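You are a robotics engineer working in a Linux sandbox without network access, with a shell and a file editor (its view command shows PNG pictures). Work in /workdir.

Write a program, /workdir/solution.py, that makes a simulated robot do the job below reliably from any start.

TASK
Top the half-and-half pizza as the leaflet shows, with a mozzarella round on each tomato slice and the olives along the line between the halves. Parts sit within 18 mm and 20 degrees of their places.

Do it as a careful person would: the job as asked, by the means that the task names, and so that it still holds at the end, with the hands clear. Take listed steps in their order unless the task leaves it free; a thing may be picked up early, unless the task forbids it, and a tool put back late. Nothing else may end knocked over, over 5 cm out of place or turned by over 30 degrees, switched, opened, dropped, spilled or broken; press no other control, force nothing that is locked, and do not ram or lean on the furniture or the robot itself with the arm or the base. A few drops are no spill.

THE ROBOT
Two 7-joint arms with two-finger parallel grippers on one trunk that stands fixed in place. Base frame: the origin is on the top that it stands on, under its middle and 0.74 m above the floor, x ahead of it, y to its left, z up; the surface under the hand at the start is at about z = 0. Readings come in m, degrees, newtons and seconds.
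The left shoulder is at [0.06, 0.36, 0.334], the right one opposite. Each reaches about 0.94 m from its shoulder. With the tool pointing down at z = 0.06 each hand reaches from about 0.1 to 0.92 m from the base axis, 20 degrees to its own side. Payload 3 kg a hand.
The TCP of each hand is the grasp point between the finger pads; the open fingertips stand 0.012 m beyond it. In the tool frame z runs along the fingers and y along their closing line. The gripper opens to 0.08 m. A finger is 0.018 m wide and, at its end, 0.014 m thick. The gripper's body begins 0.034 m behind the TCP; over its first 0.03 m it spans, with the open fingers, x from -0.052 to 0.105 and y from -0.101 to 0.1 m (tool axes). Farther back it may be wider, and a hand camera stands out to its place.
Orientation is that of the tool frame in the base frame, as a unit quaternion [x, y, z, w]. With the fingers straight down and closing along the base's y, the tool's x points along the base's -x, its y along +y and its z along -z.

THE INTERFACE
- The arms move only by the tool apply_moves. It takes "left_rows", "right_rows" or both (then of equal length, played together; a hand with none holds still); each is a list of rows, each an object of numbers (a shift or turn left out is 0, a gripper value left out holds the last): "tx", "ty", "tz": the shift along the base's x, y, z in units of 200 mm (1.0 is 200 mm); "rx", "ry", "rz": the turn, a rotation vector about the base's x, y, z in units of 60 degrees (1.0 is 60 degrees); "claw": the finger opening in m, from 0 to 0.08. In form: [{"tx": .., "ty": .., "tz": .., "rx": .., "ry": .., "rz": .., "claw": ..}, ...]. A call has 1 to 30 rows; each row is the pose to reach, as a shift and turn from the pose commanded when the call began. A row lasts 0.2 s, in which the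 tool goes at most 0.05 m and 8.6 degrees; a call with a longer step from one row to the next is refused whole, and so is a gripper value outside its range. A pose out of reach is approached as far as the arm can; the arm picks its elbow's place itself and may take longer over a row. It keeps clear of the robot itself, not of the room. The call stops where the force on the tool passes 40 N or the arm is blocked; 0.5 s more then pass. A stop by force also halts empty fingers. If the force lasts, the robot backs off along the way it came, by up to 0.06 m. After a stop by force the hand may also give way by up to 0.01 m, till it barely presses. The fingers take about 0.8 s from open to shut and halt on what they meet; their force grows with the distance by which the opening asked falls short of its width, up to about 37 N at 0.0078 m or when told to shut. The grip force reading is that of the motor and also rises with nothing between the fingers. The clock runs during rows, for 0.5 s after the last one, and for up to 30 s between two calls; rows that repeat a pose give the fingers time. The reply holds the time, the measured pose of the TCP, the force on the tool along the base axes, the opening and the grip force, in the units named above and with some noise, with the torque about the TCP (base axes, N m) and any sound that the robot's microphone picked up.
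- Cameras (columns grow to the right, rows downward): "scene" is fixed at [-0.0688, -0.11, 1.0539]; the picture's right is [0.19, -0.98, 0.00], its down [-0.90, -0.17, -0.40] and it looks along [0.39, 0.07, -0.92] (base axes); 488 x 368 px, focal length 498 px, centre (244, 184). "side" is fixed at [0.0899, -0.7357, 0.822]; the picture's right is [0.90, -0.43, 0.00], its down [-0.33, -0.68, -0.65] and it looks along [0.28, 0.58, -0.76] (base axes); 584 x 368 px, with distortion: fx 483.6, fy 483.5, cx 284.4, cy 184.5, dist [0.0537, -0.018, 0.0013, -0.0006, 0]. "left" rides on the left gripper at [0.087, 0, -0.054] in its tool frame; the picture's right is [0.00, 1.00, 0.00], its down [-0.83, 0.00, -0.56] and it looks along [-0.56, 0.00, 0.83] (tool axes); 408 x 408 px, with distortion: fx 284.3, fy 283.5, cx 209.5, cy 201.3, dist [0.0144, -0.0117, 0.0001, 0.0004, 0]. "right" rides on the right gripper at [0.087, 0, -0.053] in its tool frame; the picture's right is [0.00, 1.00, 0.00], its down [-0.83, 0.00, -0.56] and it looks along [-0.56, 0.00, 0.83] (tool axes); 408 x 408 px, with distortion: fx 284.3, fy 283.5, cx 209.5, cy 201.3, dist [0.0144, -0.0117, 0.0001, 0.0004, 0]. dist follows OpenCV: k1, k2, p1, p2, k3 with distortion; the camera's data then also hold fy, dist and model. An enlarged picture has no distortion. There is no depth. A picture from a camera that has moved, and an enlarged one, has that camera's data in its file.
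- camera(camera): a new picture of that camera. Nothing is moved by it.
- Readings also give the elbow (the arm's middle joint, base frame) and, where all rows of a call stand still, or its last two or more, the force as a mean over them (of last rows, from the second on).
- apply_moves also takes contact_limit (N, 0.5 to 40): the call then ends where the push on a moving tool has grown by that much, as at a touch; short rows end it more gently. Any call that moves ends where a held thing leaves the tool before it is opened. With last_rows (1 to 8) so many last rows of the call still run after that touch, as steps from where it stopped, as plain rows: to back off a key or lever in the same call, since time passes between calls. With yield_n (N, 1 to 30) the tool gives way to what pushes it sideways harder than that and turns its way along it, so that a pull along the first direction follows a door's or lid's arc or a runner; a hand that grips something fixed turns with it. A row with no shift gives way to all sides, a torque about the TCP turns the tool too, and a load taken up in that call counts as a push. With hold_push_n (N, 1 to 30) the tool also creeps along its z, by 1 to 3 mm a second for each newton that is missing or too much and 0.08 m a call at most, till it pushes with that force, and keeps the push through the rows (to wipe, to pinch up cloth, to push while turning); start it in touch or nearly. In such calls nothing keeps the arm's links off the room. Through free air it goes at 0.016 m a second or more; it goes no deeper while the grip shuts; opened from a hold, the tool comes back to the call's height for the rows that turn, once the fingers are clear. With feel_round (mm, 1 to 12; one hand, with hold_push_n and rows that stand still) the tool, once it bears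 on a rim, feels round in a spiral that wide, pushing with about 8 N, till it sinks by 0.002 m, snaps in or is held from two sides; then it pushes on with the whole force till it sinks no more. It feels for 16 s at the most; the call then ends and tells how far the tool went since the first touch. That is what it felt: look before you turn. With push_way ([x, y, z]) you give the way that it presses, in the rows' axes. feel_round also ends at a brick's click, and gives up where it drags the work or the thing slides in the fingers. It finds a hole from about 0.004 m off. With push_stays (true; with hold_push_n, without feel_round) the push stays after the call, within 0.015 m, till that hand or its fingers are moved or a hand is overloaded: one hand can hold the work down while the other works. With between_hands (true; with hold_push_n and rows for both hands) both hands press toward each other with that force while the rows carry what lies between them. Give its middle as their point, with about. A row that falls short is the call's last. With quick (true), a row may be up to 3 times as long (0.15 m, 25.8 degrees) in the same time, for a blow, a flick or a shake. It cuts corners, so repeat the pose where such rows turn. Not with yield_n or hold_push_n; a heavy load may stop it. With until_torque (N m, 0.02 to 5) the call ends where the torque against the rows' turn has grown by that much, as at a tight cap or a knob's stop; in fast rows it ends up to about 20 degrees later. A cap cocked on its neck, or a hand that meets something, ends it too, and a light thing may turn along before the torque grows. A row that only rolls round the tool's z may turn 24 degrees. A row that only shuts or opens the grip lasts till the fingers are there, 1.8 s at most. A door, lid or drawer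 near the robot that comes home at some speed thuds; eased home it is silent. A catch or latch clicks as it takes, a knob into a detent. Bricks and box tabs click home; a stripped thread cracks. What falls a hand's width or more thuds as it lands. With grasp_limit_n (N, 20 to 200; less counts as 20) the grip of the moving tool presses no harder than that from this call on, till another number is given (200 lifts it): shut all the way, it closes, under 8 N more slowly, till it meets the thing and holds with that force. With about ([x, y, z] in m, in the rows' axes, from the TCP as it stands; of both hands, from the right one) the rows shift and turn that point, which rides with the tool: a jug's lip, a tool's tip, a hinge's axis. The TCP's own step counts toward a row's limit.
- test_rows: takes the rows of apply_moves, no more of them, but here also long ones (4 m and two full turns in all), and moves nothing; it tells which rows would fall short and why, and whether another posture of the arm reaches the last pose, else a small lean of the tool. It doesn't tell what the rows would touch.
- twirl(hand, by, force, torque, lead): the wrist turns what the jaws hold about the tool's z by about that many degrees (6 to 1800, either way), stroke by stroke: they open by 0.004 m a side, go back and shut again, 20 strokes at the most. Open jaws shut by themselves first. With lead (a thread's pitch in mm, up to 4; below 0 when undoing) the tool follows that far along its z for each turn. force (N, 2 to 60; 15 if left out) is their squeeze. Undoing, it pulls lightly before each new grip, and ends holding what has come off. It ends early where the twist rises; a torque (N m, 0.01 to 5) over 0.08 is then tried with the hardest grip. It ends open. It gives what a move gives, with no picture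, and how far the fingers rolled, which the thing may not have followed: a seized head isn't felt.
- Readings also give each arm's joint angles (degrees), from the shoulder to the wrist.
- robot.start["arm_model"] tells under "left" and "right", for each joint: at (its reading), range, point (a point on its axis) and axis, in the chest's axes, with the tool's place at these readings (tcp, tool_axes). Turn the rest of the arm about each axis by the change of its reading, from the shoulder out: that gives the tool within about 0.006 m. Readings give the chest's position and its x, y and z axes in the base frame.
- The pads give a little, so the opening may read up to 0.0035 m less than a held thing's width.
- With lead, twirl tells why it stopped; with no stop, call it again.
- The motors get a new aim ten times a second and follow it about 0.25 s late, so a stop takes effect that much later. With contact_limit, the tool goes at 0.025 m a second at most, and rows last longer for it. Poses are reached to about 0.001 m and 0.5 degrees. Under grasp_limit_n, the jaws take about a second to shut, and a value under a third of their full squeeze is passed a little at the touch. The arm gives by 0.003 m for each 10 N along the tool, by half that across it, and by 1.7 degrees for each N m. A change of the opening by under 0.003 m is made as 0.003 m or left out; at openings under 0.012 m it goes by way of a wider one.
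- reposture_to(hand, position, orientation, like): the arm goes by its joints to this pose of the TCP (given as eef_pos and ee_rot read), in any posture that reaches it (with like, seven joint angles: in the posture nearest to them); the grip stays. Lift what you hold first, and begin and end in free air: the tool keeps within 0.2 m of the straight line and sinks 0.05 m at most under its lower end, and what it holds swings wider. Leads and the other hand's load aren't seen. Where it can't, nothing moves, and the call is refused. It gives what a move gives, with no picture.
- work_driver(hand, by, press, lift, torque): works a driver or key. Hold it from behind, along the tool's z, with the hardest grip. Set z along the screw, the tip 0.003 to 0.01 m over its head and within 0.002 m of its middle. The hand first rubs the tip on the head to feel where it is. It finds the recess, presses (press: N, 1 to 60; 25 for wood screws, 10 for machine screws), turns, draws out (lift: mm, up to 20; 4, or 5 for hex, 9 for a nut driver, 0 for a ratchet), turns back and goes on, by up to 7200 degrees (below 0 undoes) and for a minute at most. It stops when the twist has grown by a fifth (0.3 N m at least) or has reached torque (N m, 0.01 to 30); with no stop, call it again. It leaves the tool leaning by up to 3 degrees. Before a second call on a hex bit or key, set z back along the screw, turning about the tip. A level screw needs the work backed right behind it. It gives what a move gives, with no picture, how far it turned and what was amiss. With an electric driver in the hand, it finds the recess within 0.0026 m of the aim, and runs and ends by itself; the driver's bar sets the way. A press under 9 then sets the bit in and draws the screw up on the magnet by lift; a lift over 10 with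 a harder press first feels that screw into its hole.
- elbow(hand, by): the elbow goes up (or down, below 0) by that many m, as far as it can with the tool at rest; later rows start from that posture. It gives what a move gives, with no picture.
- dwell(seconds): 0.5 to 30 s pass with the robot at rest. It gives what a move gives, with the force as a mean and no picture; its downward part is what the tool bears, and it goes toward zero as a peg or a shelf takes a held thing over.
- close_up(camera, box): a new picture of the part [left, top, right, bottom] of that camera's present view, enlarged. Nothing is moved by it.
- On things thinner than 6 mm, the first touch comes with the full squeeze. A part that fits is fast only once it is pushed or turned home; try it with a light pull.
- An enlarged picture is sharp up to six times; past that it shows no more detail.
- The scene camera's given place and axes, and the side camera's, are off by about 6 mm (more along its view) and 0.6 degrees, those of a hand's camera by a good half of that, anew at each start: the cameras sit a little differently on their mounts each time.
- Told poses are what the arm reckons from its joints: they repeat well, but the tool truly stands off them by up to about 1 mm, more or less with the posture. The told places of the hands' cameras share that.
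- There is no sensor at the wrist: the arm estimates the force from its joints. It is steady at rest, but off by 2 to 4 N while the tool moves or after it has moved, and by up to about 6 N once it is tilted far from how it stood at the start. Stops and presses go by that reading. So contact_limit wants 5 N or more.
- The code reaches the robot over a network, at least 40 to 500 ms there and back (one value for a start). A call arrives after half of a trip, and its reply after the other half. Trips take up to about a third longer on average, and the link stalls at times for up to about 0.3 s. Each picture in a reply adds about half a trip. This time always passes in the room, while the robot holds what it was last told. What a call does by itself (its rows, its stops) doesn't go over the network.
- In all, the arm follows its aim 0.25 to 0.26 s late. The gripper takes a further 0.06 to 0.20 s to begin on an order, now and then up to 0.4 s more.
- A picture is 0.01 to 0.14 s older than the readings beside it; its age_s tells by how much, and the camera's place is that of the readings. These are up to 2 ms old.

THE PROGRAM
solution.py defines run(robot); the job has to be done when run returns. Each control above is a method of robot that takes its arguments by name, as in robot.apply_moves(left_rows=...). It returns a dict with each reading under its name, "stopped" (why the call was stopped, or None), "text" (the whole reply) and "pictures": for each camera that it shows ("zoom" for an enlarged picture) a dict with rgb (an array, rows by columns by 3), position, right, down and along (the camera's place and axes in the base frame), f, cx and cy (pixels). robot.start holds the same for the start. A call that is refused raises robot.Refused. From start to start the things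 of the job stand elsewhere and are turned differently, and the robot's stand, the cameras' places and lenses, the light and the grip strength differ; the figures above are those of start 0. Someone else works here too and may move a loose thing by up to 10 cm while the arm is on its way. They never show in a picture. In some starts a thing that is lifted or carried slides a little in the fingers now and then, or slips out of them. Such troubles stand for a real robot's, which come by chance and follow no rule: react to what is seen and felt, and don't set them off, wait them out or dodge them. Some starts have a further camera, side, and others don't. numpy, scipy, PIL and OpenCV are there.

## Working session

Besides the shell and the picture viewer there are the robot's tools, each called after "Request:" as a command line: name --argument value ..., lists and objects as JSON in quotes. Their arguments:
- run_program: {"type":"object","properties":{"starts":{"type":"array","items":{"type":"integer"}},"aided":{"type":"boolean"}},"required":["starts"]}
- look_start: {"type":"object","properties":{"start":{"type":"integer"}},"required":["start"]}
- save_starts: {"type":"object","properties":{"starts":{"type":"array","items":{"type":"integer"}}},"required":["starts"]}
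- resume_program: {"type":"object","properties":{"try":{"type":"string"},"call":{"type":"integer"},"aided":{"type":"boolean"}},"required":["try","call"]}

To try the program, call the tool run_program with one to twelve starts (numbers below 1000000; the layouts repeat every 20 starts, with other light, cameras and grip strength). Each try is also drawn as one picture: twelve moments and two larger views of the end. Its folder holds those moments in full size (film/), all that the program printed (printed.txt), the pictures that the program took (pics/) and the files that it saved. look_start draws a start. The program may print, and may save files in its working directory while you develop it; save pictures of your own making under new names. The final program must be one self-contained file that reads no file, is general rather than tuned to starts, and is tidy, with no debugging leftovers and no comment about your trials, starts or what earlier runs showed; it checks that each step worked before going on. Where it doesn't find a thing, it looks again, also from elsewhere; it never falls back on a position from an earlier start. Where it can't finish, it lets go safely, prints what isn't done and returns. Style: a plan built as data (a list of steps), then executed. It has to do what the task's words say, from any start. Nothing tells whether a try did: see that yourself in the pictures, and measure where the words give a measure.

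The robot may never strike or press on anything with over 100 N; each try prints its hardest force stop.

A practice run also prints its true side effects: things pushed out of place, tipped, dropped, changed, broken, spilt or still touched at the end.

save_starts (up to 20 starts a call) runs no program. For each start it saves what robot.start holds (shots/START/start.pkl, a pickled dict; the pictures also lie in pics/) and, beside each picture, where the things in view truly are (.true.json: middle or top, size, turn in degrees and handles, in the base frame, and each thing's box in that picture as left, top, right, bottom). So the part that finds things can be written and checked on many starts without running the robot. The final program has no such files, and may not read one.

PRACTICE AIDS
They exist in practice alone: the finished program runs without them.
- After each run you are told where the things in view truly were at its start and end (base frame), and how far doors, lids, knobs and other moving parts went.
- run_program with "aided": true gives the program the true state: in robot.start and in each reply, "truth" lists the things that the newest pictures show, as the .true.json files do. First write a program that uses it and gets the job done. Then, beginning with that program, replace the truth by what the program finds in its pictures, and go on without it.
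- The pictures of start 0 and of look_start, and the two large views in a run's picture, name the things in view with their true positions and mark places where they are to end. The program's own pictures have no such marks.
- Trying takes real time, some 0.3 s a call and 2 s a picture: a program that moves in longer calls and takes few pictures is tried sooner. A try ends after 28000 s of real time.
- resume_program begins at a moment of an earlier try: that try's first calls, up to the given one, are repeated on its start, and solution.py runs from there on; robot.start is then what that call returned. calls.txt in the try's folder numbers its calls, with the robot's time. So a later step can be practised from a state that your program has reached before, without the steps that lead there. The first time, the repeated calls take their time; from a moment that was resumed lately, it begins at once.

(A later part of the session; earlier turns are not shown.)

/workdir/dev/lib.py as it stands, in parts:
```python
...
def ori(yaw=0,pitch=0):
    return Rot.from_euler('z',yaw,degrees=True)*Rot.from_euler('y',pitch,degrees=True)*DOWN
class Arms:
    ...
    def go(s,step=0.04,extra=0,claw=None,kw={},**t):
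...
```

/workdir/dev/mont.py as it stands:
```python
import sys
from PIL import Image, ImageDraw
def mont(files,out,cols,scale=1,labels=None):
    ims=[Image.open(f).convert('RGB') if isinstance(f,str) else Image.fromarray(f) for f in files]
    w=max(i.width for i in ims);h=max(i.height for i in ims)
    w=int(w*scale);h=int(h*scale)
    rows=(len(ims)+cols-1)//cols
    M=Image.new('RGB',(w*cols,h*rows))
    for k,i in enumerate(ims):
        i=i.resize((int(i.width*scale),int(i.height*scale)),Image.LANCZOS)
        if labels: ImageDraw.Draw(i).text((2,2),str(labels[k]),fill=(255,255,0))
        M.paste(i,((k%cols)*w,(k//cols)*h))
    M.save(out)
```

View /workdir/dev/m1.png

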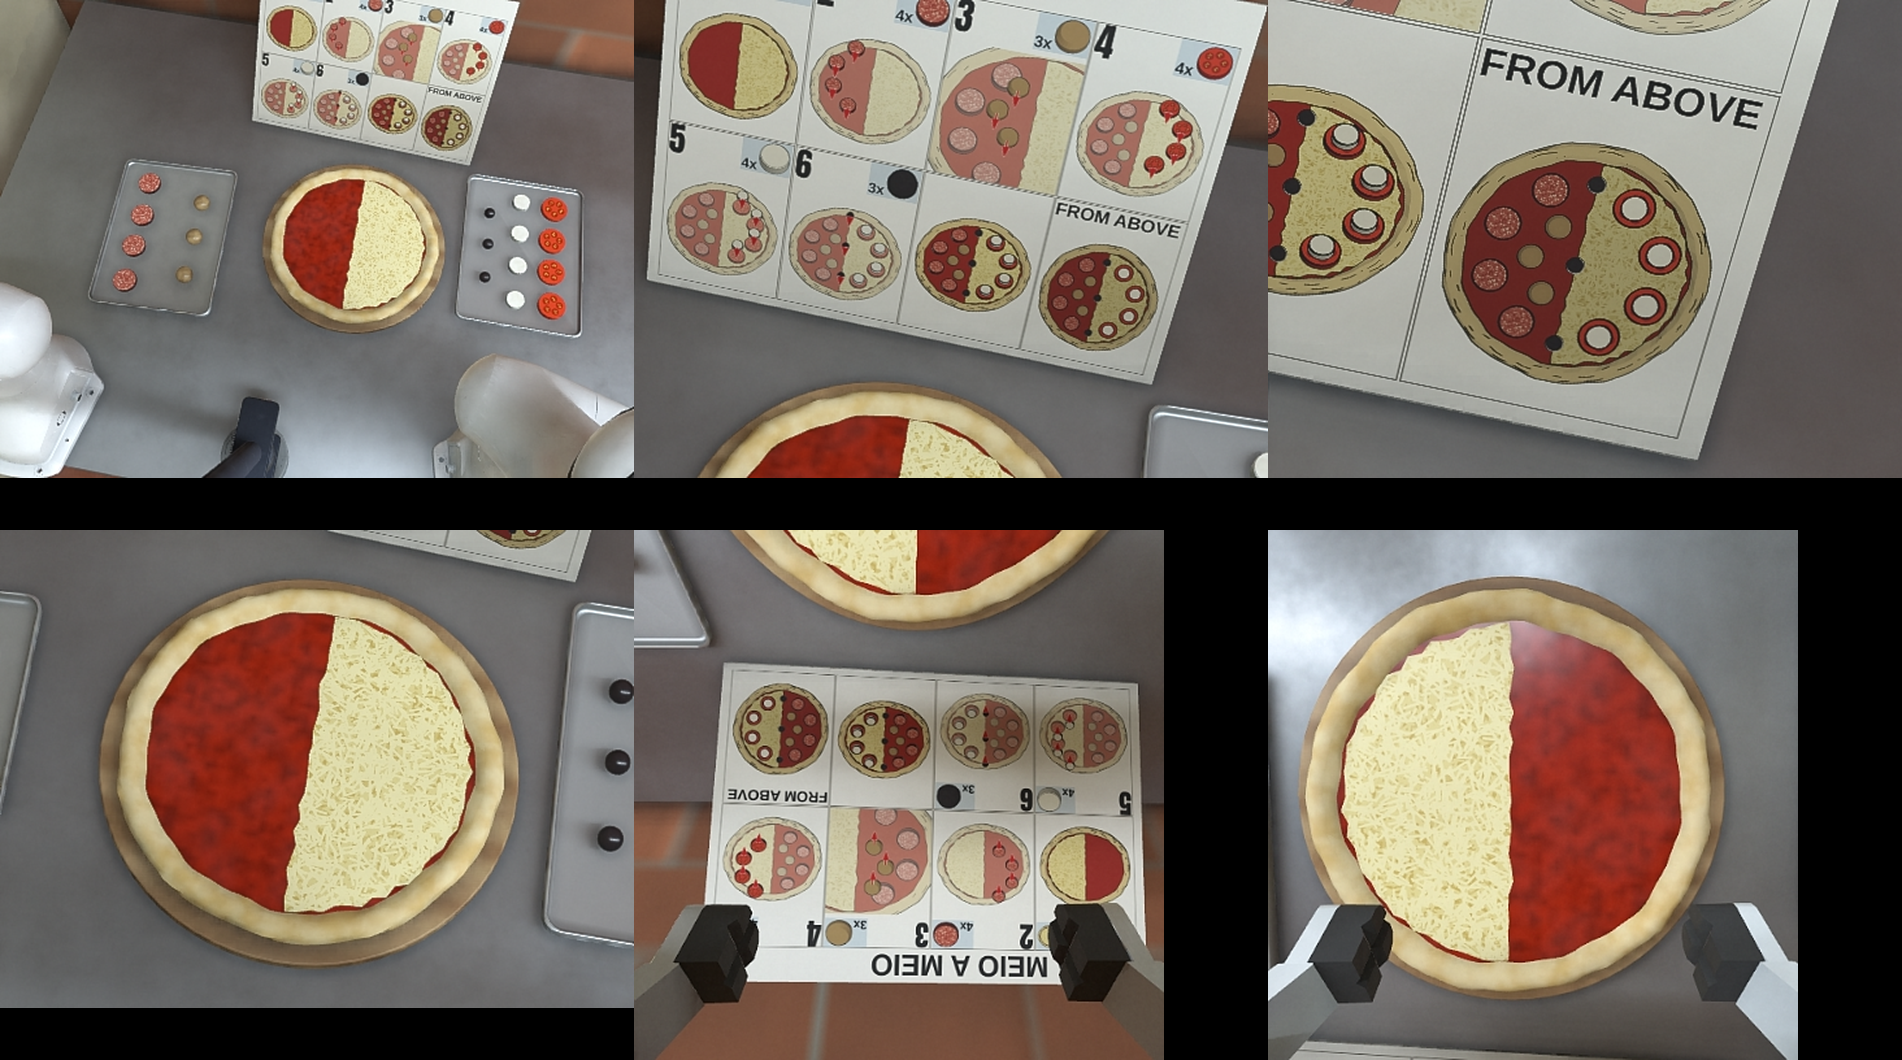

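View /workdir/dev/m2.png

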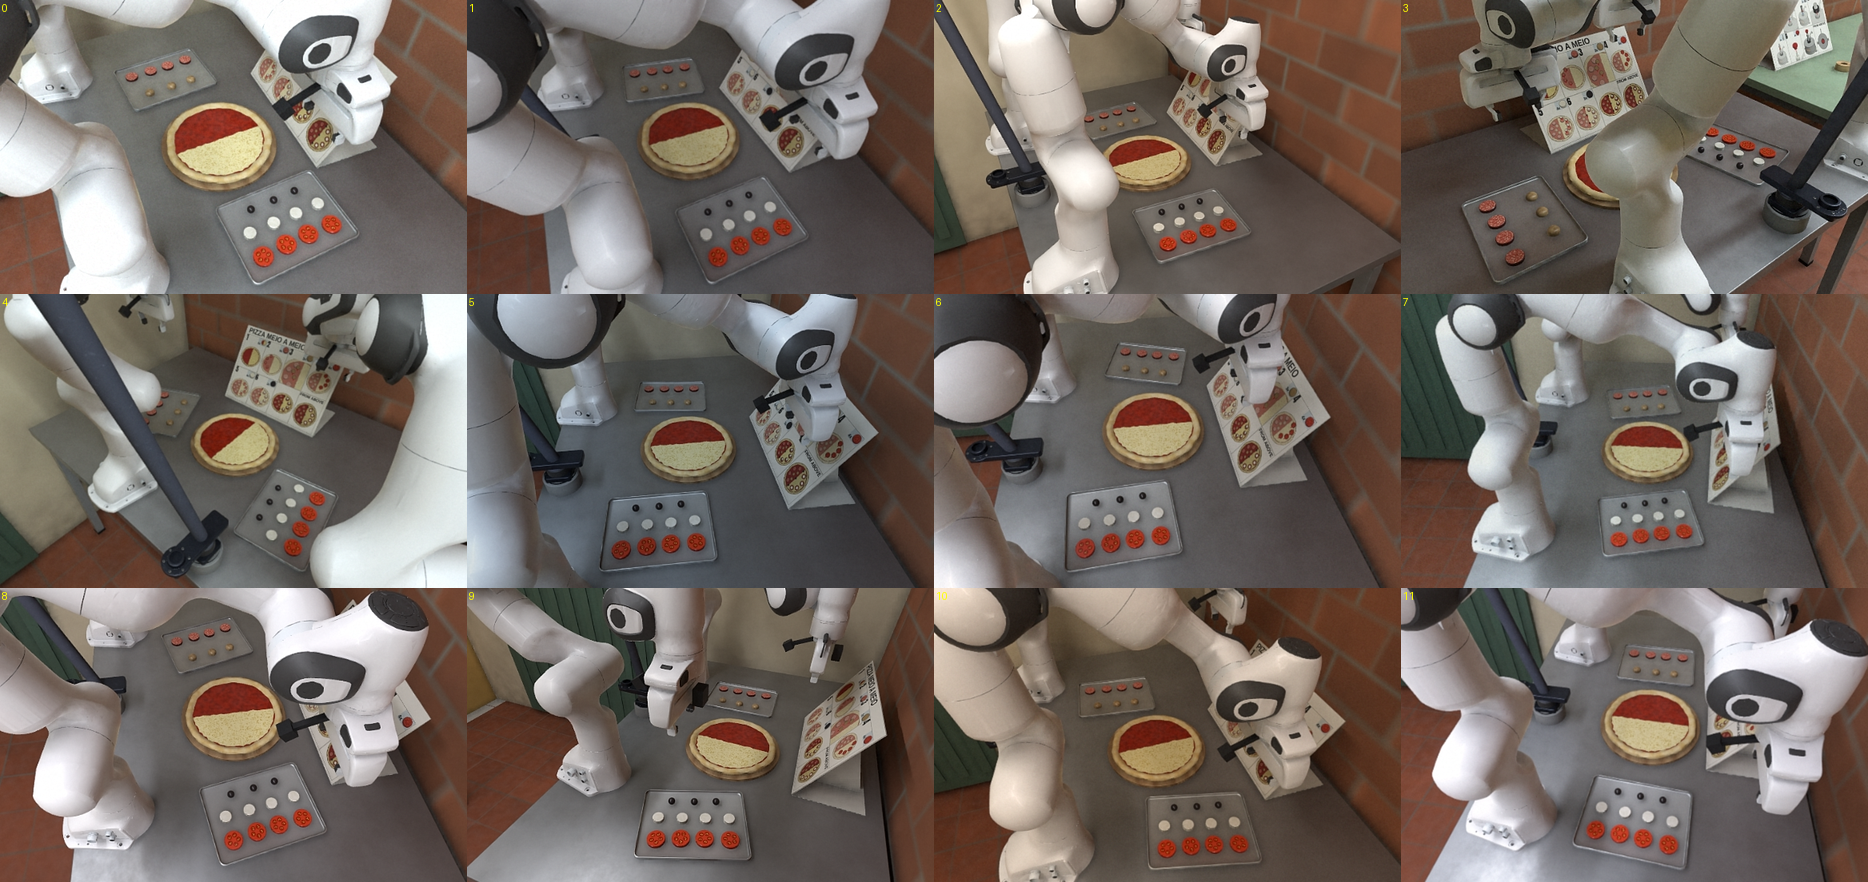

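```bash
cd /workdir/dev; cat > vis.py <<'E'
import numpy as np, cv2, pickle, json
from PIL import Image
def load(p):
    j=json.load(open(p+'.json')); P={k:(np.array(v) if isinstance(v,list) else v) for k,v in j.items()}
    P['rgb']=np.array(Image.open(p+'.png').convert('RGB')); return P
def project(P,X):
    d=X-P['position']; z=d@P['along']; z=np.where(z<1e-3,np.nan,z)
    x=d@P['right']/z; y=d@P['down']/z
    if 'dist' in P:
        k1,k2,p1,p2,k3=P['dist']; r2=x*x+y*y; r2=np.where(r2>1.5,np.nan,r2); g=1+r2*(k1+r2*(k2+r2*k3))
        x,y=x*g+2*p1*x*y+p2*(r2+2*x*x), y*g+p1*(r2+2*y*y)+2*p2*x*y
    return np.stack([P['cx']+P['f']*x,P['cy']+P.get('fy',P['f'])*y],-1)
def ortho(P,c,half,res,z):
    hx,hy=(half,half) if np.isscalar(half) else half
    xs=c[0]+np.arange(hx,-hx,-res); ys=c[1]+np.arange(hy,-hy,-res)
    X=np.stack(np.broadcast_arrays(xs[:,None],ys[None,:],z),-1)
    uv=np.nan_to_num(project(P,X),nan=-10).astype(np.float32)-0.5
    return cv2.remap(P['rgb'],uv[...,0],uv[...,1],cv2.INTER_LINEAR),xs,ys
E
python3 -c "
from vis import *
from mont import *
ims=[]
for i in range(20):
    d=pickle.load(open(f'../shots/{i}/start.pkl','rb'))
    P=d['pictures']['scene']; print(i,P['position'],P['f'],P['rgb'].shape,P.get('dist'),d['pictures']['left']['f'],d['pictures']['left']['rgb'].shape,d['pictures']['right']['f'])
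    ims.append(ortho(P,(0.4,0.05),(0.4,0.7),0.003,0.015)[0])
mont(ims,'m1.png',4,labels=range(20))
"
```

```text
0 [-0.0688 -0.11    1.0539] 497.5 (368, 488, 3) None 284.3 (408, 408, 3) 284.3
1 [ 0.0455 -0.1013  1.0674] 483.9 (368, 488, 3) None 284.3 (408, 408, 3) 284.3
2 [ 0.1031 -0.0048  1.0924] 464.0 (368, 488, 3) None 284.3 (408, 408, 3) 284.3
3 [ 0.3801 -0.606   0.658 ] 398.7 (368, 488, 3) None 284.3 (408, 408, 3) 284.3
4 [0.0583 0.1123 1.0941] 372.4 (368, 488, 3) None 284.3 (408, 408, 3) 284.3
5 [0.0531 0.1276 1.0784] 434.3 (368, 488, 3) None 284.3 (408, 408, 3) 284.3
6 [0.0801 0.0335 1.0911] 377.9 (368, 488, 3) None 284.3 (408, 408, 3) 284.3
7 [ 0.0938 -0.0604  1.0997] 453.2 (368, 488, 3) None 284.3 (408, 408, 3) 284.3
8 [ 0.0293 -0.0946  1.0817] 443.6 (368, 488, 3) None 284.3 (408, 408, 3) 284.3
9 [-0.0443 -0.0296  1.0685] 473.2 (368, 488, 3) None 284.3 (408, 408, 3) 284.3
10 [ 0.0568 -0.1353  1.1129] 481.0 (368, 488, 3) None 284.3 (408, 408, 3) 284.3
11 [ 0.0564 -0.0292  1.1011] 498.8 (368, 488, 3) None 284.3 (408, 408, 3) 284.3
12 [ 0.148  -0.0891  1.101 ] 439.4 (368, 488, 3) None 284.3 (408, 408, 3) 284.3
13 [-0.009  -0.0844  1.1086] 435.4 (368, 488, 3) None 284.3 (408, 408, 3) 284.3
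14 [ 0.116  -0.0692  1.1297] 433.9 (368, 488, 3) None 284.3 (408, 408, 3) 284.3
15 [ 0.0275 -0.2424  1.0903] 449.1 (368, 488, 3) None 284.3 (408, 408, 3) 284.3
16 [0.1133 0.0779 1.087 ] 505.5 (368, 488, 3) None 284.3 (408, 408, 3) 284.3
17 [ 0.0777 -0.1634  1.0801] 423.9 (368, 488, 3) None 284.3 (408, 408, 3) 284.3
18 [ 0.0675 -0.1365  1.1169] 399.1 (368, 488, 3) None 284.3 (408, 408, 3) 284.3
19 [ 0.1029 -0.0397  1.0879] 454.5 (368, 488, 3) None 284.3 (408, 408, 3) 284.3
```

View /workdir/dev/m1.png

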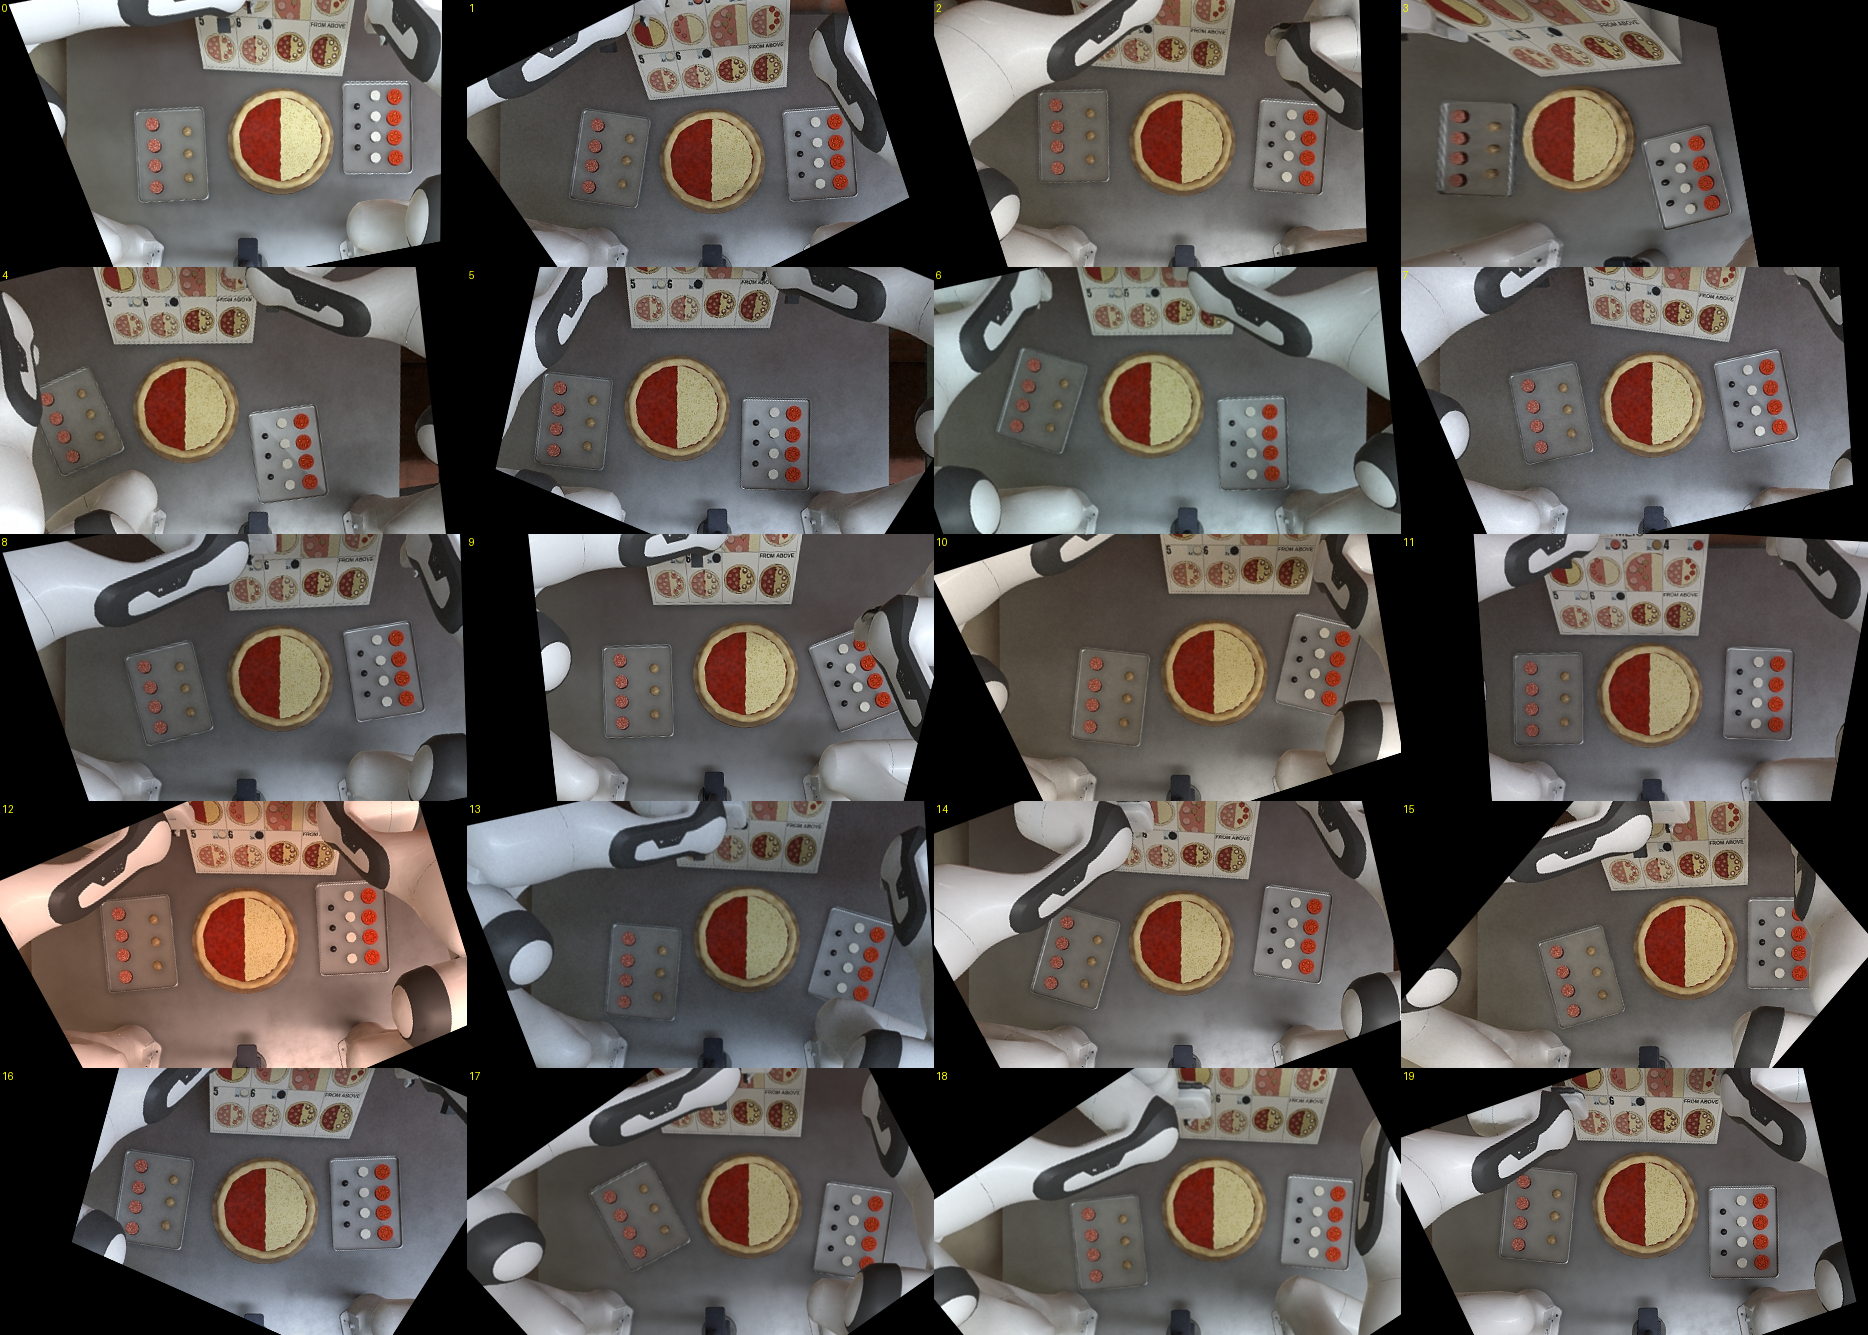

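```bash
cd /workdir; cat > dev/coarse.py <<'E'
def coarse_pizza(P):
    res=0.004
    im,xs,ys=ortho(P,(0.4,0.0),(0.35,0.6),res,0.02)
    im=im.astype(np.float32); ok=im.sum(-1)>0
    g=np.median(im[ok],0); n=im/g
    s=n.sum(-1)+0.05
    red=np.clip((n[...,0]-n[...,1])/s/0.35,0,1); yel=np.clip((n[...,1]-n[...,2])/s/0.08,0,1)*(1-red)
    k=np.arange(30,-31,-1)*res; X,Y=np.meshgrid(k,k,indexing='ij'); disc=np.hypot(X,Y)<0.115
    best=None
    for a in np.radians(np.arange(0,360,10)):
        side=-X*np.sin(a)+Y*np.cos(a)>0
        sc=(cv2.filter2D(red,-1,(disc&side).astype(np.float32))+cv2.filter2D(yel,-1,(disc&~side).astype(np.float32)))/disc.sum()
        i,j=np.unravel_index(sc.argmax(),sc.shape)
        if best is None or sc[i,j]>best[0]: best=(sc[i,j],xs[i],ys[j],a)
    return best
E
cd dev; python3 -c "
from vis import *
exec(open('coarse.py').read())
for i in range(20):
    d=pickle.load(open(f'../shots/{i}/start.pkl','rb'))
    print(i,np.round(coarse_pizza(d['pictures']['scene']),3),np.round(coarse_pizza(d['pictures']['side']),3))
"
cd ..; cat dev/lib.py dev/vis.py dev/coarse.py > solution.py; cat >> solution.py <<'E'
def run(robot):
    A=Arms(robot)
    _,x,y,a=coarse_pizza(robot.start['pictures']['scene'])
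    print(x,y,a)
    A.go(left=([0.36,y+0.33,0.28],ori()),right=([0.36,y-0.33,0.28],ori()))
    A.go(left=([0.33,y+0.33,0.2],ori(0,25)),right=([0.33,y-0.33,0.2],ori(0,25)))
    robot.camera(camera='scene');robot.camera(camera='left');robot.camera(camera='right')
    A.go(left=([0.36,y+0.33,0.28],ori()),right=([x+0.05,y-0.1,0.25],ori(0,-15)))
    robot.close_up(camera='right',box=[50,30,370,330])
    A.go(right=([x,y,0.22],ori(0,25)))
    robot.camera(camera='right')
E
```

```text
0 [ 0.965  0.382 -0.092  0.   ] [ 0.944  0.382 -0.084  0.   ]
1 [0.989 0.318 0.016 0.   ] [0.983 0.334 0.004 0.   ]
2 [0.975 0.378 0.008 0.   ] [0.977 0.382 0.008 0.   ]
3 [0.95  0.39  0.224 0.   ] [ 0.355  0.746 -0.012  5.585]
4 [0.982 0.378 0.192 0.   ] [0.983 0.39  0.204 0.   ]
5 [0.988 0.382 0.12  0.   ] [0.974 0.382 0.108 0.   ]
6 [0.985 0.394 0.1   0.   ] [0.969 0.374 0.112 0.   ]
7 [ 0.991  0.394 -0.004  0.   ] [0.969 0.386 0.008 0.   ]
8 [ 0.982  0.37  -0.088  0.   ] [ 0.985  0.374 -0.084  0.   ]
9 [ 0.982  0.386 -0.088  0.   ] [ 0.949  0.378 -0.096  0.   ]
10 [ 0.979  0.39  -0.088  0.   ] [ 0.977  0.374 -0.1    0.   ]
11 [0.976 0.322 0.004 0.   ] [ 0.976  0.322 -0.008  0.   ]
12 [0.975 0.386 0.016 0.   ] [0.972 0.378 0.008 0.   ]
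13 [ 0.985  0.39  -0.088  0.   ] [ 0.993  0.378 -0.092  0.   ]
14 [0.971 0.378 0.008 0.   ] [0.967 0.382 0.02  0.   ]
15 [ 0.97   0.366 -0.104  0.   ] [ 0.953  0.378 -0.096  0.   ]
16 [ 0.983  0.378 -0.048  0.   ] [ 0.96   0.378 -0.044  0.   ]
17 [ 0.989  0.394 -0.096  0.   ] [ 0.668  0.39  -0.092  0.   ]
18 [ 0.974  0.382 -0.088  0.   ] [ 0.944  0.378 -0.096  0.   ]
19 [0.986 0.394 0.016 0.   ] [0.983 0.382 0.004 0.   ]
```

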